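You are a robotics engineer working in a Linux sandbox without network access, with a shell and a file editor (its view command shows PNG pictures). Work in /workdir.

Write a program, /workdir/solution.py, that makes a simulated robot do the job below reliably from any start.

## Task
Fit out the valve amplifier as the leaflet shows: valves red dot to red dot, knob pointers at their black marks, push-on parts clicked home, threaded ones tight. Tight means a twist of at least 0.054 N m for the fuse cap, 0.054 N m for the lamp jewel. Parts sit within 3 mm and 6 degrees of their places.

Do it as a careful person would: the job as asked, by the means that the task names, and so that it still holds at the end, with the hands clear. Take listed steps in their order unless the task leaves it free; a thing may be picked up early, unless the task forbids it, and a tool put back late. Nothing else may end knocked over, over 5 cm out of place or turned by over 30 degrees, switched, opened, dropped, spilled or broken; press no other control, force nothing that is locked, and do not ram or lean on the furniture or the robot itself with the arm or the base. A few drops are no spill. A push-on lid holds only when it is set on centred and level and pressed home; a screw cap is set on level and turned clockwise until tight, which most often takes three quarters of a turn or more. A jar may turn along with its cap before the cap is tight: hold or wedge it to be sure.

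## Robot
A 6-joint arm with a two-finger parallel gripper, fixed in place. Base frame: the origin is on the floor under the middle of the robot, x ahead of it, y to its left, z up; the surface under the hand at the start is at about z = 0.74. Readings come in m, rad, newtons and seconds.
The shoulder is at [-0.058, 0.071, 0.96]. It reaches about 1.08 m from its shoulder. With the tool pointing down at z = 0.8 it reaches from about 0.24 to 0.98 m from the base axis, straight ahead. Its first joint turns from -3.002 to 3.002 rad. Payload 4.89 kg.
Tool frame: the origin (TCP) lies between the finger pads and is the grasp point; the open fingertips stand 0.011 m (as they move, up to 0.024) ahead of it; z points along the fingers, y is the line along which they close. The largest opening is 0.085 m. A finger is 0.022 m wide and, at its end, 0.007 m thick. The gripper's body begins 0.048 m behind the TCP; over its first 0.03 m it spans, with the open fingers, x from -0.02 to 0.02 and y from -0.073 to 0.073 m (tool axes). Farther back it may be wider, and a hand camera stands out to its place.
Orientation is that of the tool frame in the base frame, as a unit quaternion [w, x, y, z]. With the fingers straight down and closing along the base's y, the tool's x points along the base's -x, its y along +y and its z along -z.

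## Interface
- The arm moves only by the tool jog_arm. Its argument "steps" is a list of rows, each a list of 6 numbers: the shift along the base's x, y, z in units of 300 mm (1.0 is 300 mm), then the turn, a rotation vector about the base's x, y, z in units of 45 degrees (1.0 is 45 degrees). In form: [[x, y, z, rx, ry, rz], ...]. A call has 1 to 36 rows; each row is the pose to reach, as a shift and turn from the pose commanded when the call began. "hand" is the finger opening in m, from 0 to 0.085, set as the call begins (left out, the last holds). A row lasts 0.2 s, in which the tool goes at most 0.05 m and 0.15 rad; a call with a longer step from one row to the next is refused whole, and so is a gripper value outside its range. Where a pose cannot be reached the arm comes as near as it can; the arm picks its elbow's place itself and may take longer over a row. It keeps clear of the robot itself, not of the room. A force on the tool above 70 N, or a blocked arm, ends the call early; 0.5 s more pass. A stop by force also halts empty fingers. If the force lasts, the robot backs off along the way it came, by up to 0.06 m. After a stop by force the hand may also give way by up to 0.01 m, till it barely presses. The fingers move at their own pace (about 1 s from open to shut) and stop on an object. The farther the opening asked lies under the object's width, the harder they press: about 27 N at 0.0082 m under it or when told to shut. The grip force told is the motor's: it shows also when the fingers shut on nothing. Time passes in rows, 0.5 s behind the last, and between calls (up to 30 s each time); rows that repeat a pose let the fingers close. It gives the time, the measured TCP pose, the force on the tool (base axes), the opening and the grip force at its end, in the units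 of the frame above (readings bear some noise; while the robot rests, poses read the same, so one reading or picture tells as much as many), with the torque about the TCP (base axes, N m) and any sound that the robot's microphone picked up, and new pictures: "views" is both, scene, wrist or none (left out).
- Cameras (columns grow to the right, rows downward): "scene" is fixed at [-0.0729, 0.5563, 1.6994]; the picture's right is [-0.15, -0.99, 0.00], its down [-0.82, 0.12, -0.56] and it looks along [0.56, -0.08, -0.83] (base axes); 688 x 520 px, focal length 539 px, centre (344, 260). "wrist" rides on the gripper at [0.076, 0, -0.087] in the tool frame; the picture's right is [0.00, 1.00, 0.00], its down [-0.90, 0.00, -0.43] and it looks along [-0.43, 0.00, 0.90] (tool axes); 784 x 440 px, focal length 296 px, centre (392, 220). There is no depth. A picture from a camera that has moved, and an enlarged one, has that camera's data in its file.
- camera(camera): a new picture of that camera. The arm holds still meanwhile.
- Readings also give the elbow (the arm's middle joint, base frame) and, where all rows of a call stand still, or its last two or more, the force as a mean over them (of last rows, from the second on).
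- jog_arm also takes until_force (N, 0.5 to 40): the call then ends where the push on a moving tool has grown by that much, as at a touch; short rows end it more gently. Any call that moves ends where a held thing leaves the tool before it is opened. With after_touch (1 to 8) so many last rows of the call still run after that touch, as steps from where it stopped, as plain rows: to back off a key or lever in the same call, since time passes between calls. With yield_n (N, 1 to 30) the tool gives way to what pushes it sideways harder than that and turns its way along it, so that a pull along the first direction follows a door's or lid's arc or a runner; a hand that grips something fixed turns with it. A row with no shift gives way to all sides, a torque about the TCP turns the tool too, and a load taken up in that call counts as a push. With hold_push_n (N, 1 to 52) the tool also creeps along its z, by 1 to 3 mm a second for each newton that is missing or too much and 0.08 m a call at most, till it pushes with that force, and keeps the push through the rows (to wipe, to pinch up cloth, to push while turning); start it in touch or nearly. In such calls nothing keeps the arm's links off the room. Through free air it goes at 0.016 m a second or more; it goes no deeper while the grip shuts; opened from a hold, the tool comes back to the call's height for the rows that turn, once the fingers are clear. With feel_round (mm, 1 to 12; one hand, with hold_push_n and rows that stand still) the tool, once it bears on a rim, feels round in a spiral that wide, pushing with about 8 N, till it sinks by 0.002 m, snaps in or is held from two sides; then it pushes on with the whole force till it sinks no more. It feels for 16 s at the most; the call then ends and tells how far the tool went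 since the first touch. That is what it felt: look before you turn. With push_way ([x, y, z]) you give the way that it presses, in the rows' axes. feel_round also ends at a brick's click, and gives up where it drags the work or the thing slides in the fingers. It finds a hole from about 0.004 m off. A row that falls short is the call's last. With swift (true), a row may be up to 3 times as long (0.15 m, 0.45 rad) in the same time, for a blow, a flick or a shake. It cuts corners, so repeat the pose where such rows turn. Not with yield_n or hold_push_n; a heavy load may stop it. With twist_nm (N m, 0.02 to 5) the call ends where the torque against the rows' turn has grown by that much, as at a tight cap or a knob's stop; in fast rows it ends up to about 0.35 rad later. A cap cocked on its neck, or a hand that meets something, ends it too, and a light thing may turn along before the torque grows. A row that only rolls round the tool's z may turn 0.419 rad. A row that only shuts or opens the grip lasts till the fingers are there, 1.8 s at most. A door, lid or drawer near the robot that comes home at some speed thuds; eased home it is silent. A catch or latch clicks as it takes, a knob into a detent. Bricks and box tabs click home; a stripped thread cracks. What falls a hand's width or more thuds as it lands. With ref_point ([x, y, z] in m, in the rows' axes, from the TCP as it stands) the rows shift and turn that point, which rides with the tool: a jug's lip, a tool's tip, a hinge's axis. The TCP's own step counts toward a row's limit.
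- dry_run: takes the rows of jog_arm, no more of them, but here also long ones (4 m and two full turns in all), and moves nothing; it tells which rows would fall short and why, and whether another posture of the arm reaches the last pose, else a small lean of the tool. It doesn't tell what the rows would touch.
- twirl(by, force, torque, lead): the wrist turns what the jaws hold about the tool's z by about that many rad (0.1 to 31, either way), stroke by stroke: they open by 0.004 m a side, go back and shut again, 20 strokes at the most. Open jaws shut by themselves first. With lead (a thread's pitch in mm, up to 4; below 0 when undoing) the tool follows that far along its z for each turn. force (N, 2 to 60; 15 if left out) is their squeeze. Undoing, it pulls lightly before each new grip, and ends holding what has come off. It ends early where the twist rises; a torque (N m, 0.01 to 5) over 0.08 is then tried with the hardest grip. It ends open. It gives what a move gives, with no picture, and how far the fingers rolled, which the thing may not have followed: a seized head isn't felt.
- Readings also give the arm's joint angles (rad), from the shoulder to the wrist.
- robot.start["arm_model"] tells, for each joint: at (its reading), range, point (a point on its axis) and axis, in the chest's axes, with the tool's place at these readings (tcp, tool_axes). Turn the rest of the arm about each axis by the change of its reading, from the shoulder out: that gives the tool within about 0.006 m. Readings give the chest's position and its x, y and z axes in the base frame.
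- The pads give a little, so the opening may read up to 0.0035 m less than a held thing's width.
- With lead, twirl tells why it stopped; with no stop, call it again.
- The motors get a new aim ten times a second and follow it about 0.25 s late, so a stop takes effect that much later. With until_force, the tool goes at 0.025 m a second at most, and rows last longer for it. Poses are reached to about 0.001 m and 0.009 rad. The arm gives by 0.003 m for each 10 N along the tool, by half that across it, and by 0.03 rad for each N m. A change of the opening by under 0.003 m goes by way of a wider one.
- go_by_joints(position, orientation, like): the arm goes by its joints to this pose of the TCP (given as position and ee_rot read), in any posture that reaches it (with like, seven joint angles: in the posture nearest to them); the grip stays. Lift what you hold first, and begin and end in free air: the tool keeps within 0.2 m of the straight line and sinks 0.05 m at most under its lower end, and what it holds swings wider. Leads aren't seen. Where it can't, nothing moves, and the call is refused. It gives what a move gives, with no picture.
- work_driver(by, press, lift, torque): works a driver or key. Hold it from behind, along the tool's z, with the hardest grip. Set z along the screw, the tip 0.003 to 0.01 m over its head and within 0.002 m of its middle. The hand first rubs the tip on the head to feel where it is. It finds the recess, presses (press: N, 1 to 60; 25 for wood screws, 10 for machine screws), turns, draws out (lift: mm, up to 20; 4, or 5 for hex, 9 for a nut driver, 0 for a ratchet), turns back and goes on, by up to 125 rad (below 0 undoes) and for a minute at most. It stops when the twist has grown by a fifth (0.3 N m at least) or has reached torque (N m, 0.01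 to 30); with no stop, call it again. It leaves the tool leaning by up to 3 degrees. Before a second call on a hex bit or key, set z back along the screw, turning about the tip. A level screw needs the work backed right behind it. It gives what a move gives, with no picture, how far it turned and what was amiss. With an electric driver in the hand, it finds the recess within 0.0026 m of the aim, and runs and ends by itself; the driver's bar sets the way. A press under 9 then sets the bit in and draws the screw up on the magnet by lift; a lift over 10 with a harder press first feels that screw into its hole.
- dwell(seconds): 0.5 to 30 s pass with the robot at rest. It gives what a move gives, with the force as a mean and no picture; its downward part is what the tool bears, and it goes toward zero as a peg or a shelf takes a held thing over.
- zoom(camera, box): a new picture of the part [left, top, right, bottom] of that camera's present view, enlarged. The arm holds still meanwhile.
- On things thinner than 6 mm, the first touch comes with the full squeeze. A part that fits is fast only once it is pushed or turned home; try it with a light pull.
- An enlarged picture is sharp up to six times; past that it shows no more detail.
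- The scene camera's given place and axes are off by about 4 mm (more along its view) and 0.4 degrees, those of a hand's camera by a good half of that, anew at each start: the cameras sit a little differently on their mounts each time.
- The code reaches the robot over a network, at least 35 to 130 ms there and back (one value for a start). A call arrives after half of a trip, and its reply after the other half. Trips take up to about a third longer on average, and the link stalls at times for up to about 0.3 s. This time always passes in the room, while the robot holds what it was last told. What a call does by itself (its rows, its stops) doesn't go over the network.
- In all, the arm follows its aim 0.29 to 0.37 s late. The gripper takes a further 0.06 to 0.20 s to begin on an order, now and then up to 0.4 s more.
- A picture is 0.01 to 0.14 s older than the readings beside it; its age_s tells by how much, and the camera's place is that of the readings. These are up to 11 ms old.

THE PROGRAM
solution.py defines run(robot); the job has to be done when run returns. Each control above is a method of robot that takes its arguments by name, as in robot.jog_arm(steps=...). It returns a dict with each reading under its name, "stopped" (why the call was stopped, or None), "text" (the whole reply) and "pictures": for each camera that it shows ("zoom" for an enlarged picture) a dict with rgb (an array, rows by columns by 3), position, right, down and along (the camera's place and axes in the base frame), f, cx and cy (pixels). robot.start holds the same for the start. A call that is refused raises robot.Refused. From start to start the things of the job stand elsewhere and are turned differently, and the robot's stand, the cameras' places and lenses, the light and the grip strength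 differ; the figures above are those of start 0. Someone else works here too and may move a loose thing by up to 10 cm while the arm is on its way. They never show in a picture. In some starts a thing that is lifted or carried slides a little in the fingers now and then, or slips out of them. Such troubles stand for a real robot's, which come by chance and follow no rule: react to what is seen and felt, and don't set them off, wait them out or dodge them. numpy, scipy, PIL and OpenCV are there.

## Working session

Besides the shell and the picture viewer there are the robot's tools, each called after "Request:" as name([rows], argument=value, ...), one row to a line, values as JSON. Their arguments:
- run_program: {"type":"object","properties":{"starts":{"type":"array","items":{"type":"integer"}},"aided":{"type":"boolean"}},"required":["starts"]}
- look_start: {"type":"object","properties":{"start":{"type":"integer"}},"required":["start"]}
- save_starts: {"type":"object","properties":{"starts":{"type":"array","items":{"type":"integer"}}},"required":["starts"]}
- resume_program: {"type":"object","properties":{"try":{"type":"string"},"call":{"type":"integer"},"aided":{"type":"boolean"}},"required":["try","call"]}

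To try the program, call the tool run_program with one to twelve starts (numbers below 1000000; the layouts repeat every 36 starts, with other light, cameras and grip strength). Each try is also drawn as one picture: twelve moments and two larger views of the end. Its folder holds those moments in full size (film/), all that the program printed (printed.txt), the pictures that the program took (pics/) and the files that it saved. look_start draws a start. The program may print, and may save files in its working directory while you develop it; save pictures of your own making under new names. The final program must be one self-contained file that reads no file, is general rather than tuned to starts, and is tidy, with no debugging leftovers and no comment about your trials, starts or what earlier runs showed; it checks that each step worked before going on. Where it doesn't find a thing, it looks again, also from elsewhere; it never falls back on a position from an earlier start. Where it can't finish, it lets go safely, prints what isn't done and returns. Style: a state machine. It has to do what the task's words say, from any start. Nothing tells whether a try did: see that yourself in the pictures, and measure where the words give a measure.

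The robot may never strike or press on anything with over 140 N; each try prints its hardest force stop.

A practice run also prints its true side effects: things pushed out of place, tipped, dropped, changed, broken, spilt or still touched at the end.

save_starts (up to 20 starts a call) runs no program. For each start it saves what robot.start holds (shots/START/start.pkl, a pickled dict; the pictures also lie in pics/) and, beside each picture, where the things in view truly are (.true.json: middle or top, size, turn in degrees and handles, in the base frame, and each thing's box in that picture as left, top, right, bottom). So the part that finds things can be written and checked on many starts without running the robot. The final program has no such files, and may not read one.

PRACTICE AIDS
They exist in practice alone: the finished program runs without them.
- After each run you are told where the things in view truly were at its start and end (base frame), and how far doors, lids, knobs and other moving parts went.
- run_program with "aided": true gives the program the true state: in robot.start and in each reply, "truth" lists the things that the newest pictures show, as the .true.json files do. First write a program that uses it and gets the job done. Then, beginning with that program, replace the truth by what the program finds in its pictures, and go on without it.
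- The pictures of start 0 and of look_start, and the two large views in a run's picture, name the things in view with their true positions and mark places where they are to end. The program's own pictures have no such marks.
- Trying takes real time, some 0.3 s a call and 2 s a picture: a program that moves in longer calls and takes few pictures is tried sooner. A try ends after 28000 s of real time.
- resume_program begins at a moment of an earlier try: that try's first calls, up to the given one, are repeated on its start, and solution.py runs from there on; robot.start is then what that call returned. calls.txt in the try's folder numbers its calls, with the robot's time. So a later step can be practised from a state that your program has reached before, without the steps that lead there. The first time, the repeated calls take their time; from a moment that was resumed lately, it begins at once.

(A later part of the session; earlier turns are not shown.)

Request:
run_program(starts=[10,46,776,295,1,3,13,25,2,26], aided=true)

```text
start 10: the program ran to its end; ended at 1464 s after 721 calls; force stops 0; side effects: none; picture: runs/036_start10/film.png
truly, at the start (base frame, m): amplifier chassis middle [0.541, -0.374, 0.805], turned -143.0 degrees; glass fuse middle [0.725, -0.143, 0.76], turned -129.0 degrees; small valve middle [0.611, -0.053, 0.779], turned -104.0 degrees; valve shield middle [0.834, -0.16, 0.769], turned 38.0 degrees; small valve middle [0.69, -0.115, 0.779], turned 14.0 degrees; valve shield middle [0.732, -0.011, 0.769], turned -128.0 degrees; small valve middle [0.73, -0.191, 0.766], turned -26.0 degrees; valve shield middle [0.806, -0.009, 0.769], turned -131.0 degrees; output valve middle [0.387, -0.587, 0.788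], turned -164.0 degrees; output valve middle [0.432, -0.63, 0.788], turned -89.0 degrees; rectifier valve middle [0.206, -0.434, 0.756], turned -27.0 degrees; pointer knob middle [0.292, -0.614, 0.748], turned -81.0 degrees; pointer knob middle [0.187, -0.684, 0.748], turned -49.0 degrees; pointer knob middle [0.409, -0.726, 0.748], turned 0.0 degrees; fuse cap middle [0.282, -0.486, 0.751], turned 44.0 degrees; lamp jewel middle [0.423, -0.265, 0.749], turned 147.0 degrees
truly, at the end (base frame, m): amplifier chassis middle [0.541, -0.374, 0.805], turned -143.0 degrees; glass fuse middle [0.44, -0.365, 0.814], turned -129.0 degrees; small valve middle [0.612, -0.053, 0.779], turned -104.0 degrees; valve shield middle [0.834, -0.16, 0.769], turned 38.0 degrees; small valve middle [0.69, -0.116, 0.779], turned 14.0 degrees; valve shield middle [0.732, -0.011, 0.769], turned -128.0 degrees; small valve middle [0.73, -0.191, 0.766], turned -26.0 degrees; valve shield middle [0.806, -0.009, 0.769], turned -131.0 degrees; output valve middle [0.387, -0.587, 0.788], turned -164.0 degrees; output valve middle [0.432, -0.63, 0.788], turned -89.0 degrees; rectifier valve middle [0.444, -0.226, 0.756], turned -25.0 degrees; pointer knob middle [0.315, -0.662, 0.748], turned -135.0 degrees; pointer knob middle [0.187, -0.684, 0.748], turned -49.0 degrees; pointer knob middle [0.409, -0.726, 0.748], turned 0.0 degrees; fuse cap middle [0.282, -0.486, 0.751], turned 44.0 degrees; lamp jewel middle [0.408, -0.28, 0.749], turned 141.0 degrees
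rect 90 91 T 90 90 | s fuse 90 T 90 0 ok | r knob ok |  jewel setup trouble

start 46: the program ran to its end; ended at 1455 s after 699 calls; force stops 0; side effects: none; picture: runs/036_start46/film.png
truly, at the start (base frame, m): amplifier chassis middle [0.541, -0.374, 0.805], turned -143.0 degrees; small valve middle [0.611, -0.053, 0.779], turned -104.0 degrees; valve shield middle [0.834, -0.16, 0.769], turned 38.0 degrees; small valve middle [0.69, -0.115, 0.779], turned 14.0 degrees; valve shield middle [0.732, -0.011, 0.769], turned -128.0 degrees; small valve middle [0.73, -0.191, 0.766], turned -26.0 degrees; valve shield middle [0.806, -0.009, 0.769], turned -131.0 degrees; output valve middle [0.387, -0.587, 0.788], turned -164.0 degrees; output valve middle [0.432, -0.63, 0.788], turned -89.0 degrees; rectifier valve middle [0.206, -0.434, 0.756], turned -27.0 degrees; pointer knob middle [0.292, -0.614, 0.748], turned -81.0 degrees; pointer knob middle [0.187, -0.684, 0.748], turned -49.0 degrees; pointer knob middle [0.409, -0.726, 0.748], turned 0.0 degrees; fuse cap middle [0.282, -0.486, 0.751], turned 44.0 degrees; lamp jewel middle [0.423, -0.265, 0.749], turned 147.0 degrees; valve holder middle [0.666, -0.097, 0.753], turned -129.0 degrees
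truly, at the end (base frame, m): amplifier chassis middle [0.541, -0.374, 0.805], turned -143.0 degrees; small valve middle [0.611, -0.053, 0.779], turned -104.0 degrees; valve shield middle [0.834, -0.16, 0.769], turned 38.0 degrees; small valve middle [0.69, -0.115, 0.779], turned 14.0 degrees; valve shield middle [0.717, 0.057, 0.769], turned 13.0 degrees; small valve middle [0.73, -0.191, 0.766], turned -26.0 degrees; valve shield middle [0.806, -0.009, 0.769], turned -131.0 degrees; output valve middle [0.387, -0.587, 0.788], turned -164.0 degrees; output valve middle [0.432, -0.63, 0.788], turned -89.0 degrees; rectifier valve middle [0.193, -0.579, 0.791], turned -116.0 degrees; pointer knob middle [0.26, -0.645, 0.748], turned 137.0 degrees; pointer knob middle [0.187, -0.74, 0.748], turned -150.0 degrees; pointer knob middle [0.409, -0.726, 0.748], turned 0.0 degrees; fuse cap middle [0.282, -0.486, 0.751], turned 44.0 degrees; lamp jewel middle [0.423, -0.265, 0.749], turned 147.0 degrees; valve holder middle [0.387, -0.587, 0.753], turned -134.0 degrees
rect 90 90 90 90 T T T | shield 90 ok | r knob ok | se cap setup trouble

start 776: the program ran to its end; ended at 1602 s after 736 calls; force stops 0; side effects: va big2 is still touched; picture: runs/036_start776/film.png
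truly, at the start (base frame, m): amplifier chassis middle [0.272, -0.375, 0.805], turned -113.0 degrees; glass fuse middle [0.544, -0.273, 0.76], turned -135.0 degrees; small valve middle [0.489, -0.137, 0.766], turned 93.0 degrees; valve shield middle [0.573, -0.103, 0.769], turned 99.0 degrees; small valve middle [0.477, -0.206, 0.779], turned -175.0 degrees; valve shield middle [0.49, -0.022, 0.769], turned 82.0 degrees; small valve middle [0.542, -0.197, 0.766], turned -76.0 degrees; valve shield middle [0.401, -0.102, 0.769], turned -67.0 degrees; output valve middle [0.182, -0.7, 0.788], turned -158.0 degrees; output valve middle [0.231, -0.738, 0.788], turned -83.0 degrees; rectifier valve middle [-0.008, -0.561, 0.756], turned -137.0 degrees; pointer knob middle [-0.008, -0.685, 0.748], turned 27.0 degrees; pointer knob middle [0.071, -0.76, 0.748], turned -176.0 degrees; pointer knob middle [-0.035, -0.63, 0.748], turned -63.0 degrees; fuse cap middle [0.456, -0.632, 0.751], turned 164.0 degrees; leaflet middle [0.677, -0.391, 0.873], turned -140.0 degrees
truly, at the end (base frame, m): amplifier chassis middle [0.272, -0.375, 0.805], turned -113.0 degrees; small valve middle [0.489, -0.137, 0.766], turned 93.0 degrees; valve shield middle [0.573, -0.103, 0.769], turned 99.0 degrees; small valve middle [0.477, -0.206, 0.779], turned -175.0 degrees; valve shield middle [0.49, -0.022, 0.769], turned 82.0 degrees; small valve middle [0.542, -0.197, 0.766], turned -76.0 degrees; valve shield middle [0.401, -0.102, 0.769], turned -67.0 degrees; output valve middle [0.182, -0.7, 0.788], turned -158.0 degrees; output valve middle [0.231, -0.738, 0.788], turned -83.0 degrees; rectifier valve middle [0.324, -0.232, 1.053], turned -99.0 degrees; pointer knob middle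 [-0.008, -0.685, 0.748], turned 27.0 degrees; pointer knob middle [0.071, -0.76, 0.748], turned -176.0 degrees; pointer knob middle [-0.035, -0.63, 0.748], turned -63.0 degrees; fuse cap middle [0.456, -0.632, 0.751], turned 164.0 degrees; lamp jewel middle [0.377, -0.71, 0.75], turned 80.0 degrees; valve holder middle [0.491, -0.22, 0.753], turned -135.0 degrees
rect 90 90 90 90 90 T T T |  jewel None T 90 T T FAIL

start 295: the program ran to its end; ended at 2103 s after 985 calls; force stops 0; side effects: none; picture: runs/036_start295/film.png
truly, at the start (base frame, m): amplifier chassis middle [0.844, -0.047, 0.805], turned 169.0 degrees; small valve middle [0.677, 0.206, 0.766], turned 164.0 degrees; valve shield middle [0.653, 0.403, 0.769], turned -13.0 degrees; small valve middle [0.703, 0.356, 0.766], turned 48.0 degrees; valve shield middle [0.544, 0.297, 0.769], turned 131.0 degrees; small valve middle [0.741, 0.228, 0.75], turned -11.0 degrees; valve shield middle [0.773, 0.396, 0.769], turned 27.0 degrees; output valve middle [0.727, -0.25, 0.788], turned -123.0 degrees; output valve middle [0.79, -0.302, 0.782], turned -162.0 degrees; rectifier valve middle [0.557, -0.286, 0.756], turned -100.0 degrees; pointer knob middle [0.685, -0.337, 0.748], turned -99.0 degrees; pointer knob middle [0.769, -0.363, 0.748], turned 178.0 degrees; pointer knob middle [0.689, -0.417, 0.748], turned -132.0 degrees; fuse cap middle [0.542, -0.197, 0.751], turned -179.0 degrees; lamp jewel middle [0.549, -0.38, 0.749], turned -107.0 degrees
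truly, at the end (base frame, m): amplifier chassis middle [0.844, -0.047, 0.805], turned 169.0 degrees; small valve middle [0.677, 0.206, 0.766], turned 164.0 degrees; valve shield middle [0.653, 0.403, 0.769], turned -13.0 degrees; small valve middle [0.703, 0.356, 0.766], turned 48.0 degrees; valve shield middle [0.544, 0.297, 0.769], turned 131.0 degrees; small valve middle [0.741, 0.228, 0.75], turned -11.0 degrees; valve shield middle [0.773, 0.396, 0.769], turned 27.0 degrees; output valve middle [0.727, -0.25, 0.788], turned -123.0 degrees; output valve middle [0.79, -0.302, 0.782], turned -162.0 degrees; rectifier valve middle [0.604, 0.101, 0.756], turned 105.0 degrees; pointer knob middle [0.685, -0.337, 0.748], turned -99.0 degrees; pointer knob middle [0.769, -0.363, 0.748], turned 178.0 degrees; pointer knob middle [0.689, -0.417, 0.748], turned -132.0 degrees; fuse cap middle [0.542, -0.197, 0.751], turned -179.0 degrees; lamp jewel middle [0.541, -0.368, 0.748], turned -46.0 degrees; valve holder middle [0.727, -0.25, 0.753], turned -93.0 degrees
rect 90 T 90 90 T T T | s fuse 90 0 ok |  jewel 138 T 138 T ^^^^^^^^^^^^^^^^^^^^^^^^^^^^^^^^^^^^^^^^^^^^^^^^^
  File "solution.py", line 1929, in call
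    if s.t > BUDGET or s.n > 1800 or time.time() - T0 > 1.1 * BUDGET + 500: raise OutOfTime()
                                                                            ^^^^^^^^^^^^^^^^^
<run_path>.OutOfTime

start 1: the program ran to its end; ended at 1423 s after 724 calls; force stops 0; side effects: none; picture: runs/036_start1/film.png
truly, at the start (base frame, m): amplifier chassis middle [0.608, -0.467, 0.805], turned -138.0 degrees; small valve middle [0.705, -0.121, 0.766], turned -8.0 degrees; valve shield middle [0.891, -0.138, 0.769], turned -4.0 degrees; small valve middle [0.829, -0.155, 0.766], turned -163.0 degrees; valve shield middle [0.638, -0.205, 0.769], turned 14.0 degrees; small valve middle [0.836, -0.205, 0.766], turned 38.0 degrees; valve shield middle [0.758, -0.079, 0.769], turned -116.0 degrees; output valve middle [0.4, -0.611, 0.788], turned -165.0 degrees; output valve middle [0.475, -0.728, 0.782], turned -169.0 degrees; rectifier valve middle [0.331, -0.495, 0.756], turned -75.0 degrees; pointer knob middle [0.213, -0.653, 0.748], turned 26.0 degrees; pointer knob middle [0.31, -0.663, 0.748], turned -17.0 degrees; pointer knob middle [0.419, -0.802, 0.748], turned -125.0 degrees; fuse cap middle [0.551, -0.257, 0.751], turned 43.0 degrees; lamp jewel middle [0.454, -0.359, 0.749], turned 19.0 degrees
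truly, at the end (base frame, m): amplifier chassis middle [0.608, -0.467, 0.805], turned -138.0 degrees; small valve middle [0.705, -0.121, 0.766], turned -8.0 degrees; valve shield middle [0.891, -0.138, 0.769], turned -4.0 degrees; small valve middle [0.829, -0.155, 0.766], turned -163.0 degrees; valve shield middle [0.622, -0.185, 0.769], turned -25.0 degrees; small valve middle [0.836, -0.205, 0.766], turned 38.0 degrees; valve shield middle [0.758, -0.079, 0.769], turned -116.0 degrees; output valve middle [0.4, -0.611, 0.788], turned -165.0 degrees; output valve middle [0.475, -0.728, 0.782], turned -169.0 degrees; rectifier valve middle [0.382, -0.426, 0.791], turned 84.0 degrees; pointer knob middle [0.213, -0.653, 0.748], turned 26.0 degrees; pointer knob middle [0.31, -0.663, 0.748], turned -17.0 degrees; pointer knob middle [0.419, -0.802, 0.748], turned -125.0 degrees; fuse cap middle [0.551, -0.257, 0.751], turned 43.0 degrees; lamp jewel middle [0.396, -0.298, 0.749], turned -64.0 degrees; valve holder middle [0.808, -0.273, 0.753], turned -128.0 degrees
rect 90 |  jewel 138 138 T 138 T ok | shield 90 ok

start 3: the program ran to its end; ended at 1378 s after 665 calls; force stops 2, the hardest at 91 N; side effects: va fuse cap on the floor; picture: runs/036_start3/film.png
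truly, at the start (base frame, m): amplifier chassis middle [0.396, -0.52, 0.805], turned -138.0 degrees; small valve middle [0.377, -0.343, 0.766], turned 28.0 degrees; valve shield middle [0.309, -0.374, 0.769], turned -39.0 degrees; small valve middle [0.528, -0.313, 0.766], turned 29.0 degrees; valve shield middle [0.468, -0.197, 0.769], turned 159.0 degrees; small valve middle [0.62, -0.318, 0.779], turned -80.0 degrees; valve shield middle [0.621, -0.153, 0.769], turned 145.0 degrees; output valve middle [0.188, -0.682, 0.788], turned -165.0 degrees; output valve middle [0.368, -0.808, 0.782], turned 133.0 degrees; rectifier valve middle [0.05, -0.663, 0.756], turned 45.0 degrees; pointer knob middle [0.006, -0.691, 0.748], turned -99.0 degrees; pointer knob middle [0.219, -0.798, 0.748], turned -148.0 degrees; pointer knob middle [0.057, -0.743, 0.748], turned -120.0 degrees; fuse cap middle [0.141, -0.716, 0.751], turned -30.0 degrees; lamp jewel middle [0.075, -0.804, 0.749], turned 100.0 degrees; valve holder middle [0.6, -0.296, 0.753], turned -140.0 degrees
truly, at the end (base frame, m): amplifier chassis middle [0.396, -0.52, 0.805], turned -138.0 degrees; small valve middle [0.377, -0.343, 0.766], turned 28.0 degrees; valve shield middle [0.309, -0.374, 0.769], turned -39.0 degrees; small valve middle [0.528, -0.313, 0.766], turned 29.0 degrees; valve shield middle [0.468, -0.197, 0.769], turned 159.0 degrees; small valve middle [0.62, -0.318, 0.779], turned -80.0 degrees; valve shield middle [0.621, -0.153, 0.769], turned 145.0 degrees; output valve middle [0.368, -0.808, 0.782], turned 133.0 degrees; rectifier valve middle [0.618, -0.056, 0.791], turned 58.0 degrees; pointer knob middle [0.578, -0.038, 0.748], turned 8.0 degrees; lamp jewel middle [0.709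, -0.135, 0.749], turned -84.0 degrees; valve holder middle [0.6, -0.296, 0.753], turned -140.0 degrees; leaflet middle [0.789, -0.452, 0.873], turned -135.0 degrees
rect 90 90 T T T | se cap 88 88 T FAIL | r knob setup trouble |  jewel 138 ok

start 13: the program ran to its end; ended at 1652 s after 813 calls; force stops 0; side effects: none; picture: runs/036_start13/film.png
truly, at the start (base frame, m): amplifier chassis middle [0.251, 0.75, 0.805], turned -103.0 degrees; small valve middle [-0.049, 0.539, 0.766], turned -92.0 degrees; valve shield middle [0.049, 0.53, 0.769], turned 93.0 degrees; small valve middle [-0.15, 0.574, 0.766], turned 172.0 degrees; valve shield middle [0.033, 0.582, 0.769], turned 164.0 degrees; small valve middle [-0.017, 0.717, 0.766], turned -161.0 degrees; valve shield middle [0.029, 0.663, 0.769], turned 28.0 degrees; output valve middle [0.449, 0.665, 0.788], turned -30.0 degrees; output valve middle [0.449, 0.727, 0.788], turned 45.0 degrees; rectifier valve middle [0.451, 0.533, 0.756], turned -102.0 degrees; pointer knob middle [0.541, 0.564, 0.748], turned 175.0 degrees; pointer knob middle [0.611, 0.809, 0.748], turned 132.0 degrees; pointer knob middle [0.456, 0.871, 0.748], turned 58.0 degrees; fuse cap middle [0.542, 0.621, 0.751], turned -169.0 degrees; lamp jewel middle [0.521, 0.475, 0.749], turned -3.0 degrees; valve holder middle [-0.121, 0.627, 0.753], turned 19.0 degrees
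truly, at the end (base frame, m): amplifier chassis middle [0.251, 0.75, 0.805], turned -103.0 degrees; glass fuse middle [0.125, 0.631, 0.743], turned -39.0 degrees; small valve middle [-0.049, 0.539, 0.766], turned -92.0 degrees; valve shield middle [0.049, 0.53, 0.769], turned 93.0 degrees; small valve middle [-0.15, 0.574, 0.766], turned 172.0 degrees; valve shield middle [0.033, 0.582, 0.769], turned 164.0 degrees; small valve middle [-0.017, 0.717, 0.766], turned -161.0 degrees; valve shield middle [-0.245, 0.658, 0.769], turned 25.0 degrees; output valve middle [0.449, 0.665, 0.788], turned -30.0 degrees; output valve middle [0.449, 0.727, 0.788], turned 45.0 degrees; rectifier valve middle [-0.246, 0.519, 0.791], turned -171.0 degrees; pointer knob middle [0.556, 0.52, 0.748], turned 32.0 degrees; pointer knob middle [0.611, 0.809, 0.748], turned 132.0 degrees; pointer knob middle [0.456, 0.871, 0.748], turned 58.0 degrees; fuse cap middle [0.542, 0.621, 0.751], turned -169.0 degrees; valve holder middle [-0.122, 0.626, 0.753], turned 19.0 degrees
rect 90 90 |  jewel 138 ok | r knob 114 114 ok | shield 90 ok | s fuse 90 T T 90 T FAIL

start 25: the program ran to its end; ended at 1480 s after 712 calls; force stops 0; side effects: none; picture: runs/036_start25/film.png
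truly, at the start (base frame, m): amplifier chassis middle [0.73, -0.074, 0.805], turned -90.0 degrees; small valve middle [0.64, 0.249, 0.766], turned 158.0 degrees; valve shield middle [0.552, 0.216, 0.769], turned -153.0 degrees; small valve middle [0.758, 0.247, 0.766], turned 62.0 degrees; valve shield middle [0.709, 0.27, 0.769], turned -32.0 degrees; small valve middle [0.828, 0.289, 0.766], turned 121.0 degrees; valve shield middle [0.765, 0.389, 0.769], turned -22.0 degrees; output valve middle [0.754, -0.394, 0.788], turned -102.0 degrees; output valve middle [0.813, -0.375, 0.788], turned -27.0 degrees; rectifier valve middle [0.574, -0.331, 0.756], turned 134.0 degrees; pointer knob middle [0.812, -0.531, 0.748], turned 142.0 degrees; pointer knob middle [0.755, -0.55, 0.748], turned 137.0 degrees; fuse cap middle [0.581, -0.125, 0.751], turned 122.0 degrees; valve holder middle [0.725, 0.188, 0.753], turned -87.0 degrees
truly, at the end (base frame, m): amplifier chassis middle [0.73, -0.074, 0.805], turned -90.0 degrees; glass fuse middle [0.799, 0.192, 0.76], turned -87.0 degrees; small valve middle [0.64, 0.249, 0.766], turned 158.0 degrees; valve shield middle [0.566, 0.328, 0.769], turned -125.0 degrees; small valve middle [0.758, 0.247, 0.766], turned 62.0 degrees; valve shield middle [0.709, 0.27, 0.769], turned -32.0 degrees; small valve middle [0.828, 0.289, 0.766], turned 121.0 degrees; valve shield middle [0.765, 0.389, 0.769], turned -22.0 degrees; rectifier valve middle [0.608, -0.404, 0.756], turned 34.0 degrees; fuse cap middle [0.581, -0.125, 0.751], turned 122.0 degrees; lamp jewel middle [0.666, 0.364, 0.749], turned 43.0 degrees; valve holder middle [0.725, 0.188, 0.753], turned -87.0 degrees; leaflet middle [0.968, 0.245, 0.873], turned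 -90.0 degrees
rect 90 90 T T T | shield 90 ok |  jewel 90 T 90 ok

start 2: the program ran to its end; ended at 1277 s after 591 calls; force stops 0; side effects: none; picture: runs/036_start2/film.png
truly, at the start (base frame, m): amplifier chassis middle [0.823, -0.051, 0.805], turned -174.0 degrees; small valve middle [0.568, 0.208, 0.779], turned -97.0 degrees; valve shield middle [0.653, 0.298, 0.769], turned 6.0 degrees; small valve middle [0.667, 0.192, 0.766], turned -148.0 degrees; valve shield middle [0.839, 0.458, 0.769], turned 152.0 degrees; small valve middle [0.73, 0.153, 0.766], turned -167.0 degrees; valve shield middle [0.615, 0.408, 0.769], turned -55.0 degrees; output valve middle [0.77, -0.223, 0.788], turned -121.0 degrees; output valve middle [0.858, -0.299, 0.782], turned 72.0 degrees; rectifier valve middle [0.708, -0.223, 0.797], turned -76.0 degrees; pointer knob middle [0.627, -0.253, 0.748], turned -135.0 degrees; pointer knob middle [0.63, -0.332, 0.748], turned 24.0 degrees; pointer knob middle [0.689, -0.369, 0.748], turned -82.0 degrees; fuse cap middle [0.867, -0.355, 0.751], turned 6.0 degrees; lamp jewel middle [0.514, -0.176, 0.749], turned 130.0 degrees; valve holder middle [0.627, 0.171, 0.753], turned -122.0 degrees
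truly, at the end (base frame, m): amplifier chassis middle [0.823, -0.051, 0.805], turned -174.0 degrees; small valve middle [0.568, 0.208, 0.779], turned -97.0 degrees; valve shield middle [0.651, 0.307, 0.769], turned -4.0 degrees; small valve middle [0.667, 0.192, 0.766], turned -148.0 degrees; valve shield middle [0.839, 0.458, 0.769], turned 152.0 degrees; small valve middle [0.73, 0.153, 0.766], turned -167.0 degrees; valve shield middle [0.615, 0.408, 0.769], turned -55.0 degrees; output valve middle [0.77, -0.223, 0.788], turned -121.0 degrees; output valve middle [0.858, -0.299, 0.782], turned 72.0 degrees; rectifier valve middle [0.708, -0.223, 0.797], turned -76.0 degrees; pointer knob middle [0.589, -0.234, 0.748], turned 45.0 degrees; pointer knob middle [0.63, -0.332, 0.748], turned 24.0 degrees; pointer knob middle [0.689, -0.369, 0.748], turned -82.0 degrees; fuse cap middle [0.749, 0.266, 0.751], turned 123.0 degrees; lamp jewel middle [0.568, -0.427, 0.749], turned 91.0 degrees; valve holder middle [0.77, -0.223, 0.753], turned -91.0 degrees
| se cap 180 180 88 ok | shield 90 ok | r knob 114 ok | s fuse setup trouble |  jewel 138 ok

start 26: the program ran to its end; ended at 1426 s after 634 calls; force stops 0; side effects: none; picture: runs/036_start26/film.png
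truly, at the start (base frame, m): amplifier chassis middle [0.619, 0.479, 0.805], turned -144.0 degrees; small valve middle [0.343, 0.61, 0.766], turned 22.0 degrees; valve shield middle [0.301, 0.822, 0.769], turned 175.0 degrees; small valve middle [0.418, 0.638, 0.766], turned 155.0 degrees; valve shield middle [0.5, 0.631, 0.769], turned 79.0 degrees; small valve middle [0.313, 0.771, 0.766], turned -139.0 degrees; valve shield middle [0.149, 0.647, 0.769], turned -173.0 degrees; output valve middle [0.694, 0.261, 0.788], turned -54.0 degrees; output valve middle [0.9, 0.349, 0.782], turned 26.0 degrees; rectifier valve middle [0.669, 0.204, 0.797], turned -9.0 degrees; pointer knob middle [0.849, 0.116, 0.748], turned -61.0 degrees; pointer knob middle [0.913, 0.272, 0.748], turned -141.0 degrees; pointer knob middle [0.897, 0.194, 0.748], turned 37.0 degrees; fuse cap middle [0.801, 0.179, 0.751], turned -93.0 degrees; lamp jewel middle [0.627, 0.112, 0.749], turned 118.0 degrees; valve holder middle [0.694, 0.261, 0.753], turned -24.0 degrees
truly, at the end (base frame, m): amplifier chassis middle [0.619, 0.479, 0.805], turned -144.0 degrees; small valve middle [0.343, 0.61, 0.766], turned 22.0 degrees; valve shield middle [0.301, 0.822, 0.769], turned 175.0 degrees; small valve middle [0.418, 0.638, 0.766], turned 155.0 degrees; valve shield middle [0.5, 0.631, 0.769], turned 79.0 degrees; small valve middle [0.313, 0.771, 0.766], turned -139.0 degrees; valve shield middle [0.149, 0.647, 0.769], turned -173.0 degrees; output valve middle [0.694, 0.261, 0.788], turned -54.0 degrees; output valve middle [0.9, 0.349, 0.782], turned 26.0 degrees; rectifier valve middle [0.669, 0.204, 0.797], turned -9.0 degrees; pointer knob middle [0.315, 0.499, 0.748], turned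 -67.0 degrees; pointer knob middle [0.913, 0.272, 0.748], turned -141.0 degrees; pointer knob middle [0.897, 0.194, 0.748], turned 37.0 degrees; fuse cap middle [0.776, 0.148, 0.751], turned 31.0 degrees; lamp jewel middle [0.72, 0.052, 0.748], turned 11.0 degrees; valve holder middle [0.694, 0.261, 0.753], turned -24.0 degrees
|  jewel 138 T 138 T 138 T FAIL | r knob ok | se cap 88 88 ok
```

```bash
cd /workdir; for s in 10 46 776 295 1 3 13 25; do echo == $s; awk '/STATE recover (glass|lamp|valve|fuse|pointer)/{exit} {print}' runs/036_start$s/log.txt | grep -E "RELEASE|eased|TROUBLE|^plan" | sed -e 's/slack 0.01 .*\] \[/[/' | cut -c1-130 | awk '/eased/{e=$3"/"$4;next} /RELEASE/{print $2,$3,$4,$5,$6,$7,$8,e; e=""; next} {print}' | head -22; done
```

```text
== 10
plan False True [0.4883, -0.1576, 0.8015, -0.9791, 0.9599]
0 0.9599 (0, 34.0, [0.495, -0.167, 0.791]) 
1 0.9599 (0, 34.0, [0.495, -0.167, 0.791]) 0.0315/1.1
0 0.9599 (0, 26.0, [0.494, -0.168, 0.791]) 
1 0.9599 (0, 26.0, [0.494, -0.167, 0.791]) 0.0311/2.1
0 0.9599 (0, 26.0, [0.494, -0.167, 0.791]) 
1 0.9599 (0, 26.0, [0.495, -0.167, 0.791]) 0.0311/0.1
0 0.9599 (0, 26.0, [0.494, -0.167, 0.791]) 
1 0.9599 (25, 26.0, [0.482, -0.148, 0.787]) 0.0318/1.1
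plan False True [0.5009, -0.1464, 0.8015, -0.7069, 0.7854]
TROUBLE the rectifier valve did not come up
plan False True [0.5012, -0.146, 0.8015, 5.5321, 0.7854]
0 0.7854 (0, -125.0, [0.509, -0.154, 0.791]) 
1 0.7854 (0, -125.0, [0.509, -0.154, 0.791]) 0.0312/1.1
0 0.7854 (12, -127.0, [0.514, -0.163, 0.791]) 
plan False True [0.4896, -0.1581, 0.8015, 5.236, 0.7854]
1 0.7854 (180, -47.0, [0.495, -0.168, 0.791]) 0.0313/1.2
== 46
plan False True [0.1945, -0.5667, 0.8015, -1.6823, 0.9599]
0 0.9599 (26, -9.0, [0.197, -0.558, 0.787]) 
plan False False [0.1947, -0.5801, 0.7661, -0.6807, 0.0]
plan False True [0.1951, -0.5668, 0.8015, 4.5553, 0.9599]
1 0.9599 (0, 179.0, [0.194, -0.58, 0.791]) 0.0315/1.1
0 0.9599 (0, 179.0, [0.193, -0.581, 0.791]) 
1 0.9599 (0, 179.0, [0.193, -0.581, 0.791]) 0.0317/1.8
0 0.9599 (0, 179.0, [0.193, -0.58, 0.791]) 
1 0.9599 (0, 179.0, [0.194, -0.58, 0.791]) 0.0314/1.4
0 0.9599 (0, 179.0, [0.193, -0.58, 0.791]) 
1 0.9599 (0, 179.0, [0.192, -0.58, 0.791]) 0.0315/0.9
0 0.9599 (0, 179.0, [0.193, -0.58, 0.791]) 
1 0.9599 (90, 180.0, [0.194, -0.648, 0.756]) 0.0317/0.4
plan False True [0.2028, -0.5844, 0.8015, 5.7596, -0.7854]
0 -0.7854 (180, -116.0, [0.193, -0.579, 0.791]) 
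TROUBLE the rectifier valve was not found
TROUBLE the rectifier valve was not found
TROUBLE the rectifier valve was not found
== 776
plan False False [0.353, -0.6744, 0.7683, 4.0563, 0.3142]
plan False True [0.3419, -0.6709, 0.8015, -0.4815, 0.7854]
0 0.7854 (86, 48.0, [0.398, -0.717, 0.759]) 
plan False False [0.3507, -0.6777, 0.7661, 4.1364, 0.0]
plan False True [0.3416, -0.6717, 0.8015, -0.4014, 0.7854]
1 0.7854 (26, 73.0, [0.332, -0.667, 0.787]) 0.0313/1.0
plan False True [0.3877, -0.5595, 0.7997, 1.0297, 1.0821]
0 1.0821 (180, 153.0, [0.394, -0.549, 0.791]) 
TROUBLE the rectifier valve was not found
TROUBLE the rectifier valve was not found
TROUBLE the rectifier valve was not found
== 295
plan False True [0.5553, 0.0461, 0.8015, 6.0907, 0.7854]
TROUBLE the rectifier valve is no longer in its place
plan False True [0.5551, 0.0447, 0.8015, 6.2238, 0.7854]
0 0.7854 (0, 0.0, [0.565, 0.043, 0.791]) 
1 0.7854 (0, 0.0, [0.565, 0.044, 0.791]) 0.0317/0.0
0 0.7854 (0, 0.0, [0.565, 0.044, 0.791]) 
1 0.7854 (0, 0.0, [0.566, 0.044, 0.791]) 0.0315/1.3
0 0.7854 (0, 1.0, [0.566, 0.044, 0.791]) 
1 0.7854 (0, 1.0, [0.565, 0.043, 0.791]) 0.0319/1.5
0 0.7854 (0, 1.0, [0.566, 0.043, 0.791]) 
1 0.7854 (90, -87.0, [0.597, 0.051, 0.756]) 0.0317/1.4
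plan False True [0.5773, 0.0646, 0.8015, 0.0524, -0.7854]
0 -0.7854 (180, -150.0, [0.565, 0.063, 0.791]) 
TROUBLE the rectifier valve was not found
TROUBLE the rectifier valve was not found
TROUBLE the rectifier valve was not found
== 1
plan False True [0.3769, -0.4155, 0.8015, -1.1402, 0.7854]
0 0.7854 (0, 84.0, [0.381, -0.426, 0.791]) 
1 0.7854 (0, 84.0, [0.382, -0.426, 0.791]) 0.0313/0.1
0 0.7854 (0, 84.0, [0.381, -0.425, 0.791]) 
1 0.7854 (0, 84.0, [0.382, -0.426, 0.791]) 0.0311/0.2
0 0.7854 (0, 84.0, [0.382, -0.425, 0.791]) 
1 0.7854 (0, 84.0, [0.382, -0.426, 0.791]) 0.0312/0.8
0 0.7854 (0, 84.0, [0.382, -0.426, 0.791]) 
1 0.7854 (0, 84.0, [0.382, -0.426, 0.791]) 0.0311/0.1
0 0.7854 (0, 84.0, [0.382, -0.426, 0.791]) 
1 0.7854 (0, 84.0, [0.382, -0.426, 0.791]) 0.0312/0.0
0 0.7854 (0, 84.0, [0.382, -0.426, 0.791]) 
1 0.7854 (0, 84.0, [0.382, -0.426, 0.791]) 0.0313/1.6
== 3
plan False True [0.7106, -0.2238, 0.8015, -0.0906, 0.7854]
0 0.7854 (0, 85.0, [0.722, -0.225, 0.791]) 
1 0.7854 (0, 85.0, [0.722, -0.225, 0.791]) 0.0316/1.4
0 0.7854 (0, 85.0, [0.722, -0.226, 0.791]) 
1 0.7854 (0, 85.0, [0.722, -0.225, 0.791]) 0.0318/0.0
0 0.7854 (17, 82.0, [0.708, -0.221, 0.79]) 
plan False True [0.5984, -0.061, 0.7997, 0.5323, 1.0821]
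1 1.0821 (180, 59.0, [0.609, -0.054, 0.791]) 0.0312/0.3
TROUBLE the rectifier valve was not found
TROUBLE the rectifier valve was not found
TROUBLE the rectifier valve was not found
== 13
plan False False slack 0.005 [0.4481, 0.5339, 0.7661, 2.9425, -0.0] [-0.2466, 0.5201, 0.7661, 8.1785, 0.0]
plan False True [-0.2425, 0.5077, 0.8015, 1.8953, 0.7854]
0 0.7854 (0, -171.0, [-0.246, 0.518, 0.791]) 
1 0.7854 (0, -171.0, [-0.247, 0.518, 0.791]) 0.0312/1.6
0 0.7854 (0, -171.0, [-0.247, 0.519, 0.791]) 
1 0.7854 (0, -171.0, [-0.247, 0.519, 0.791]) 0.0309/1.3
0 0.7854 (0, -171.0, [-0.247, 0.519, 0.791]) 
1 0.7854 (0, -171.0, [-0.247, 0.518, 0.791]) 0.0314/0.4
0 0.7854 (0, -171.0, [-0.247, 0.519, 0.791]) 
1 0.7854 (0, -171.0, [-0.247, 0.519, 0.791]) 0.0317/0.4
0 0.7854 (0, -171.0, [-0.247, 0.519, 0.791]) 
1 0.7854 (0, -171.0, [-0.247, 0.519, 0.791]) 0.0309/1.4
0 0.7854 (0, -171.0, [-0.246, 0.519, 0.791]) 
1 0.7854 (0, -171.0, [-0.246, 0.519, 0.791]) 0.0311/0.1
== 25
plan False True [0.5592, -0.3419, 0.8015, 5.3011, 0.9599]
0 0.9599 (0, 33.0, [0.566, -0.351, 0.791]) 
1 0.9599 (27, 35.0, [0.553, -0.333, 0.787]) 0.0318/0.4
plan False True [0.5596, -0.3429, 0.8015, -0.9599, 0.7854]
0 0.7854 (180, 34.0, [0.567, -0.353, 0.791]) 
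TROUBLE the rectifier valve was not found
TROUBLE the rectifier valve was not found
TROUBLE the rectifier valve was not found
```

```bash
cd /workdir; grep -h RELEASE runs/036_start{10,46,776,295,3,25}/log.txt | awk '{print $4,$NF}' | tr '\n' ' '; echo; for s in 3 26 1 295; do echo == $s; awk '/STATE recover (glass|lamp|valve|fuse|pointer)/{p=1} p' runs/036_start$s/log.txt | grep -E "TROUBLE|^plan|seen|gripped|set down|measure_fallen|over 70|stopped|STATE recover" | grep -v "until_force\|push on" | sed -e 's/slack 0.01 //' -e "s/'name.*'centre'//" -e "s/'size.*'yaw'//" -e "s/, 'foot_top.*//" | cut -c1-150 | head -32; done
```

```text
(0, 0.7907] (0, 0.7908] (0, 0.7914] (0, 0.7914] (0, 0.7915] (0, 0.7917] (0, 0.7917] (25, 0.7918] (0, 0.7912] (0, 0.7914] (12, 0.7914] (180, 0.7892] (26, 0.7916] (0, 0.7838] (0, 0.7838] (0, 0.7838] (0, 0.7834] (0, 0.7836] (0, 0.7837] (0, 0.7835] (0, 0.7837] (90, 0.7837] (180, 0.7887] (86, 0.7909] (26, 0.7908] (180, 0.7888] (0, 0.7913] (0, 0.7916] (0, 0.7916] (0, 0.7916] (0, 0.7918] (0, 0.7919] (0, 0.7921] (90, 0.7919] (180, 0.7885] (0, 0.7915] (0, 0.7917] (0, 0.792] (0, 0.7922] (17, 0.7924] (180, 0.7891] (0, 0.7915] (27, 0.7927] (180, 0.7891] 
== 3
STATE recover fuse cap t 695.2 call 351
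   measure_fallen fuse cap 0.2161 (array([ 0.719 , -0.2281,  0.749 ]), array([0.09, 1.  , 0.  ]))
  seen [0.719, -0.2281, 0.749] 90.0 {: [0.719, -0.227, 0.749], : -26.0, 'tilt': 88
plan False False [0.7194, -0.2241, 0.7652, 1.4835, -0.0] [0.72, -0.2284, 0.7652, 4.2761, 0.0]
gripped [-0.5854, 0.393, 0.4139] 0.0176 [0.06, 0.08, -0.09]
   call 433 t 871.5 set_down stopped in row 13: the force on the tool changed by as much as was asked
set down -0.3381
   measure_fallen fuse cap 0.2363 (array([ 0.7231, -0.2243,  0.749 ]), array([-0.34, -0.94,  0.  ]))
  seen [0.7231, -0.2243, 0.749] 90.0 {: [0.722, -0.225, 0.749], : 153.0, 'tilt': 88
plan False True [0.7187, -0.2366, 0.766, -1.9199, -0.7854] [0.5925, -0.0517, 0.7657, -0.1745, 0.7854]
gripped [-0.6586, 0.2249, 0.4318] 0.0176 [-0.27, 0.08, 0.33]
   call 452 t 910.7 carry stopped in row 26: the force on the tool passed its limit at 83 N (the readings are from after the stop); the commanded pose
TROUBLE the fuse cap could not be carried
STATE recover fuse cap t 910.7 call 452
   call 457 t 921.2 give_up stopped in row 6: the force on the tool changed by as much as was asked
gripped [-0.5597, 0.694, -0.5894] 0.0122 [-0.08, 0.08, 0.14]
   call 470 t 955.4 work stopped in row 5: the force on the tool passed its limit at 91 N (the readings are from after the stop); the commanded pose i
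TROUBLE the pointer knob could not be carried
gripped [0.0027, 0.4848, 0.3018] 0.0194 [0.07, 0.13, -0.15]
STATE recover lamp jewel t 1194.1 call 584
   measure_fallen lamp jewel 0.3078 (array([ 0.7273, -0.2019,  0.7485]), array([-0.17, -0.65, -0.74]))
  seen [0.7273, -0.2019, 0.7485] 138.0 {: [0.728, -0.203, 0.748], : -127.0, 'tilt': 138
plan False True [0.7255, -0.2085, 0.769, 1.309, 0.6981] [0.7037, -0.1413, 0.7624, 4.4506, -1.0472]
gripped [-0.0348, 0.8429, 0.7855] 0.0201 [-0.2, -0.04, 0.07]
   call 661 t 1372.9 set_down stopped in row 9: the force on the tool changed by as much as was asked
set down 12.4563
== 26
STATE recover lamp jewel t 186.4 call 94
   measure_fallen lamp jewel 0.4368 (array([0.7195, 0.052 , 0.7485]), array([ 0.47,  0.47, -0.74]))
  seen [0.7195, 0.052, 0.7485] 138.0 {: [0.72, 0.052, 0.748], : 11.0, 'tilt': 138
plan False False [0.7188, 0.0513, 0.7675, 0.7854, -0.0] [0.7311, 0.0764, 0.7675, 1.1345, 0.0]
TROUBLE the lamp jewel is no longer in its place
STATE recover lamp jewel t 331.1 call 163
   measure_fallen lamp jewel 0.4395 (array([0.7199, 0.0516, 0.7485]), array([ 0.51,  0.43, -0.74]))
  seen [0.7199, 0.0516, 0.7485] 138.0 {: [0.72, 0.052, 0.748], : 11.0, 'tilt': 138
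plan False False [0.7192, 0.051, 0.7675, 0.6981, -0.0] [0.7311, 0.0764, 0.7675, 1.0472, 0.0]
TROUBLE the lamp jewel is no longer in its place
STATE recover lamp jewel t 651.6 call 299
   measure_fallen lamp jewel 0.4339 (array([0.72  , 0.0516, 0.7485]), array([ 0.51,  0.43, -0.74]))
  seen [0.72, 0.0516, 0.7485] 138.0 {: [0.72, 0.052, 0.748], : 11.0, 'tilt': 138
plan False False [0.7192, 0.051, 0.7675, 0.6981, -0.0] [0.7311, 0.0764, 0.7675, 1.0472, 0.0]
TROUBLE the lamp jewel is no longer in its place
gripped [-0.0981, 0.2572, -0.9755] 0.0121 [0.05, -0.23, 0.02]
STATE recover pointer knob t 1012.1 call 448
gripped [0.7192, 0.3893, 0.1425] 0.0175 [-0.01, 0.13, 0.11]
STATE recover fuse cap t 1187.9 call 523
   measure_fallen fuse cap 0.2152 (array([0.7699, 0.1657, 0.749 ]), array([ 0.5 , -0.87,  0.  ]))
  seen [0.7699, 0.1657, 0.749] 90.0 {: [0.768, 0.166, 0.749], : 26.0, 'tilt': 88
plan False False [0.7719, 0.1622, 0.7652, -1.0472, -0.0] [0.776, 0.1515, 0.7652, 1.0472, 0.0]
gripped [-0.4988, 0.4885, -0.5861] 0.0174 [0.11, 0.0, 0.07]
   call 606 t 1362.2 set_down stopped in row 15: the force on the tool changed by as much as was asked
set down -0.4187
   measure_fallen fuse cap 0.2491 (array([0.7738, 0.1469, 0.749 ]), array([0.5 , 0.87, 0.  ]))
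  seen [0.7738, 0.1469, 0.749] 90.0 {: [0.774, 0.148, 0.749], : 142.0, 'tilt': 88
plan False True [0.7804, 0.1582, 0.766, 1.0472, -0.7854] [0.758, 0.1422, 0.7657, 6.6323, 0.7854]
gripped [-0.092, 0.2847, 0.0318] 0.0177 [0.12, -0.24, -0.06]
   call 630 t 1419.7 set_down stopped in row 14: the force on the tool changed by as much as was asked
set down 0.632
== 1
STATE recover lamp jewel t 322.8 call 178
   measure_fallen lamp jewel 0.2514 (array([ 0.4525, -0.3492,  0.7485]), array([-0.66, -0.12, -0.74]))
  seen [0.4525, -0.3492, 0.7485] 138.0 {: [0.452, -0.348, 0.748], : 42.0, 'tilt': 138
plan False False [0.4535, -0.3491, 0.7675, -2.9671, -0.0] [0.4654, -0.3409, 0.7675, 0.1745, 0.0]
gripped [-0.0614, 0.5659, 0.6886] 0.0201 [0.15, 0.17, 0.3]
   call 251 t 459.2 set_down stopped in row 12: the force on the tool changed by as much as was asked
set down 0.2091
   measure_fallen lamp jewel 0.395 (array([ 0.4674, -0.3439,  0.7485]), array([ 0.66, -0.12, -0.74]))
  seen [0.4674, -0.3439, 0.7485] 138.0 {: [0.468, -0.341, 0.748], : -140.0, 'tilt': 138
plan False False [0.4664, -0.3438, 0.7675, -0.1745, -0.0] [0.4654, -0.3409, 0.7675, 0.1745, 0.0]
TROUBLE the lamp jewel is no longer in its place
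STATE recover lamp jewel t 484.1 call 265
   measure_fallen lamp jewel 0.3137 (array([ 0.4672, -0.3411,  0.7485]), array([ 0.65,  0.17, -0.74]))
  seen [0.4672, -0.3411, 0.7485] 138.0 {: [0.468, -0.341, 0.748], : -140.0, 'tilt': 138
plan False True [0.476, -0.3387, 0.7674, 0.2618, -0.8727] [0.4558, -0.3302, 0.7647, 5.4978, 0.8727]
gripped [0.228, -0.0875, -0.1371] 0.0198 [-0.02, -0.05, -0.21]
set down 33.2816
TROUBLE the lamp jewel was not found
STATE recover lamp jewel t 1099.2 call 571
gripped [0.3473, 0.0778, -0.1177] 0.0288 [0.05, 0.13, -0.14]
STATE recover valve shield t 1254.8 call 642
   measure_fallen valve shield 0.4242 (array([ 0.5849, -0.1721,  0.7545]), array([ 0.94, -0.34,  0.  ]))
  seen [0.5849, -0.1721, 0.7545] 90.0 {: [0.585, -0.172, 0.754], : 70.0, 'tilt': 90
plan False True [0.594, -0.1754, 0.7657, -0.3491, -0.7854] [0.6133, -0.178, 0.7786, 5.5851, 0.7854]
gripped [0.3016, -0.4811, 0.3965] 0.0286 [-0.08, 0.19, 0.28]
   call 720 t 1417.2 set_down stopped in row 12: the force on the tool changed by as much as was asked
set down 0.2267
== 295
STATE recover glass fuse t 947.1 call 464
   measure_fallen glass fuse 0.7371 (array([0.5247, 0.1995, 0.743 ]), array([ 0.94, -0.34,  0.  ]))
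  seen [0.5247, 0.1995, 0.743] 90.0 {: [0.525, 0.199, 0.743], : -110.0, 'tilt': 90
plan False True [0.5352, 0.1957, 0.7657, -0.3491, -0.7854] [0.5435, 0.184, 0.7672, 0.0, 0.7854]
gripped [-0.0942, 0.2197, 0.5759] 0.006 [0.17, -0.07, -0.11]
   call 540 t 1106.2 set_down stopped in row 13: the force on the tool changed by as much as was asked
set down -0.2906
  seen [0.5673, 0.1843, 0.756] 0.0 {: [0.567, 0.184, 0.756], : -104.0, 'tilt': 0
plan True True [0.5673, 0.1843, 0.788, 0.0, 0.0] [0.7841, 0.0342, 0.846, 3.2973, 0.0]
gripped [0.4001, -0.3999, 0.1348] 0.006 [-0.02, -0.22, -0.06]
   call 556 t 1138.6 enter stopped in row 9: the force on the tool changed by as much as was asked
   call 558 t 1161.9 enter stopped in row 5: the force on the tool changed by as much as was asked
   call 559 t 1163.7 enter stopped in row 6: the force on the tool changed by as much as was asked
gripped [-0.0799, 0.2001, -0.7982] 0.0198 [0.09, -0.27, 0.52]
STATE recover lamp jewel t 1196.5 call 574
   measure_fallen lamp jewel 0.1546 (array([0.5738, 0.0892, 0.7485]), array([ 0.65,  0.17, -0.74]))
  seen [0.5738, 0.0892, 0.7485] 138.0 {: [0.541, -0.368, 0.748], : -46.0, 'tilt': 138
plan False True [0.5826, 0.0916, 0.7674, 0.2618, -0.8727] [0.5513, 0.0853, 0.7647, 6.1959, 0.8727]
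   call 645 t 1355.3 pick stopped in row 9: the force on the tool changed by as much as was asked
TROUBLE the fingers met something on their way down to the lamp jewel
STATE recover lamp jewel t 1355.3 call 645
   measure_fallen lamp jewel 0.2986 (array([ 0.5393, -0.3698,  0.7485]), array([ 0.47, -0.47, -0.74]))
  seen [0.5393, -0.3698, 0.7485] 138.0 {: [0.541, -0.368, 0.748], : -46.0, 'tilt': 138
plan False False [0.5386, -0.369, 0.7675, -0.7854, -0.0] [0.5652, -0.3763, 0.7675, 0.2618, 0.0]
TROUBLE the lamp jewel is no longer in its place
STATE recover lamp jewel t 1717.9 call 819
```

```bash
cd /workdir; grep -B3 "set down 33" runs/036_start1/log.txt | cut -c1-420; for s in 13 10; do echo == $s; awk '/STATE recover (glass)/{p=1} p' runs/036_start$s/log.txt | grep -E "TROUBLE|^plan|seen|gripped|set down|measure_fallen|search \[|hover|quality" | sed -e 's/slack 0.01 //' -e "s/'name.*'centre'//" -e "s/'size.*'yaw'//" -e "s/, 'foot_top.*//" -e 's/array//g'| cut -c1-140 | head -30; done; grep -h TROUBLE runs/036_start{2,46,25,776}/log.txt | grep -v rectifier; grep -B4 "did not come up" runs/036_start10/log.txt | cut -c1-200; grep -A22 "STATE recover pointer" runs/036_start13/log.txt | grep -E "^plan|seen|gripped|set down|quality" | cut -c1-160
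```

```text
STATE set_down lamp jewel t 875.1 call 457
   call 458 t 877.6 set_down out of reach, approached as far as the arm can: row 9 (row 9: the arm would meet the robot's body; short by 0.005 m and 0.0 rad)
   call 459 t 879.0 set_down out of reach, approached as far as the arm can: row 3 (row 3: the arm would meet the robot's body; short by 0.003 m and 0.0 rad)
set down 33.2816
== 13
   search [([0.023, 0.645, 0.743])]
   measure_fallen glass fuse 0.7099 (([0.0235, 0.6447, 0.743 ]), ([0.64, 0.77, 0.  ]))
   quality glass fuse 0.34360000491142273 0.0 0.532
  seen [0.0235, 0.6447, 0.743] 90.0 {: [0.024, 0.645, 0.743], : -39.0, 'tilt': 90
plan False True [0.0307, 0.6533, 0.7657, 0.8727, -0.7854] [0.0316, 0.6821, 0.7672, 6.1087, 0.7854]
   hover [186.5253] [187.3568]
gripped [0.0216, 0.145, 0.1759] 0.0 [-0.06, -0.09, 0.16]
TROUBLE the glass fuse is not between the fingers
   quality glass fuse 0.3424000144004822 0.0 0.532
   quality glass fuse 0.36059999465942383 0.0 0.532
   quality glass fuse 0.24369999766349792 0.0 0.532
   search [([0.124, 0.629, 0.743])]
   measure_fallen glass fuse 0.15 None
   search []
TROUBLE the glass fuse was not found
   quality glass fuse 0.5489000082015991 0.0 0.532
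  seen [0.1159, 0.6193, 0.756] 0.0 {: [0.125, 0.631, 0.743], : -39.0, 'tilt': 90
TROUBLE there is no room to grip the glass fuse
== 10
   search [([0.78 , 0.105, 0.756]), ([0.784, 0.117, 0.743])]
   quality glass fuse 0.5468999743461609 0.0 0.532
  seen [0.7756, 0.1078, 0.756] 0.0 {: [0.784, 0.116, 0.743], : -50.0, 'tilt': 90
plan True True [0.7738, 0.1056, 0.7893, 0.8727, 0.1396] [0.4421, -0.3621, 0.8473, -1.9715, 0.1396]
   hover [-2.9296] [19.56]
gripped [0.1445, -0.1285, 0.0371] 0.0002 [0.0, -0.21, -0.22]
TROUBLE the glass fuse is not between the fingers
   quality glass fuse 0.3937999904155731 0.0 0.532
   quality glass fuse 0.3986000120639801 0.0 0.532
   quality glass fuse 0.38999998569488525 0.0 0.532
   search [([ 1.162, -0.201,  0.756]), ([0.785, 0.117, 0.743]), ([ 0.489, -0.173,  0.743])]
   quality glass fuse 0.20340000092983246 0.0 0.532
   quality glass fuse 0.21870000660419464 0.0 0.532
   quality glass fuse 0.20020000636577606 0.0 0.532
   measure_fallen glass fuse 0.753 (([0.7848, 0.1167, 0.743 ]), ([-0.77, -0.64,  0.  ]))
   quality glass fuse 0.31029999256134033 0.0 0.532
  seen [0.7848, 0.1167, 0.743] 90.0 {: [0.784, 0.116, 0.743], : -50.0, 'tilt': 90
plan False True [0.7762, 0.1096, 0.7657, -2.4435, -0.7854] [0.506, -0.1248, 0.7672, -0.6981, 0.7854]
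   hover [181.6535] [187.1967]
gripped [0.087, 0.6403, -0.0241] 0.0058 [-0.09, -0.15, -0.09]
set down -0.5326
   quality glass fuse 1.11080002784729 0.0 0.532
  seen [0.5248, -0.1397, 0.756] 0.0 {: [0.524, -0.14, 0.756], : 6.0, 'tilt': 0
plan True True [0.5248, -0.1397, 0.788, 0.0, 0.0] [0.441, -0.3647, 0.846, -2.4951, 0.0]
   hover [17.4158] [20.6185]
gripped [-0.5314, -0.3584, -0.2652] 0.0064 [0.07, 0.17, 0.52]
   quality pointer knob 1.0297000408172607 4.8695 0.38
   hover [389.1485] [394.6675]
gripped [0.3496, 0.6674, 0.208] 0.012 [0.21, -0.02, -0.01]
   search [([ 0.313, -0.66 ,  0.747]), ([ 0.316, -0.66 ,  0.749])]
TROUBLE the glass fuse is no longer in its place
TROUBLE the fuse cap is no longer in its place
TROUBLE the fingers met something on their way down to the lamp jewel
TROUBLE the fingers met something on their way down to the lamp jewel
TROUBLE the lamp jewel is not between the fingers
TROUBLE there is no clear place to look from
STATE pick rectifier valve t 247.6 call 142
   hover [583.8894] [1462.7995]
gripped [0.3164, 0.7227, 0.2203] 0.0313 [0.0, -0.23, 0.07]
   call 148 t 259.9 pick stopped in row 13: the held thing left the tool; the commanded pose is now the measured one
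TROUBLE the rectifier valve did not come up
   quality pointer knob 0.22089999914169312 5.4332 0.38
   quality pointer knob 0.2312999963760376 5.5048 0.38
   quality pointer knob 0.2011999934911728 5.4507 0.38
   quality pointer knob 0.1931000053882599 5.229 0.38
  seen [0.5242, 0.4967, 0.7485] 114.0 {'name': 'pointer knob', 'centre': [0.524, 0.499, 0.748], 'size': [0.022, 0.03, 0.015], 'yaw': -147.0, 'tilt': 114, 'foot_
plan False False slack 0.01 [0.5254, 0.4974, 0.7658, 0.5236, -0.0] [0.554, 0.5196, 0.7658, 1.5708, 0.0]
gripped [-0.3772, 0.4163, -0.0153] 0.0299 [0.12, 0.24, -0.04]
set down 0.0185
   quality pointer knob 0.22849999368190765 -0.0262 0.38
```

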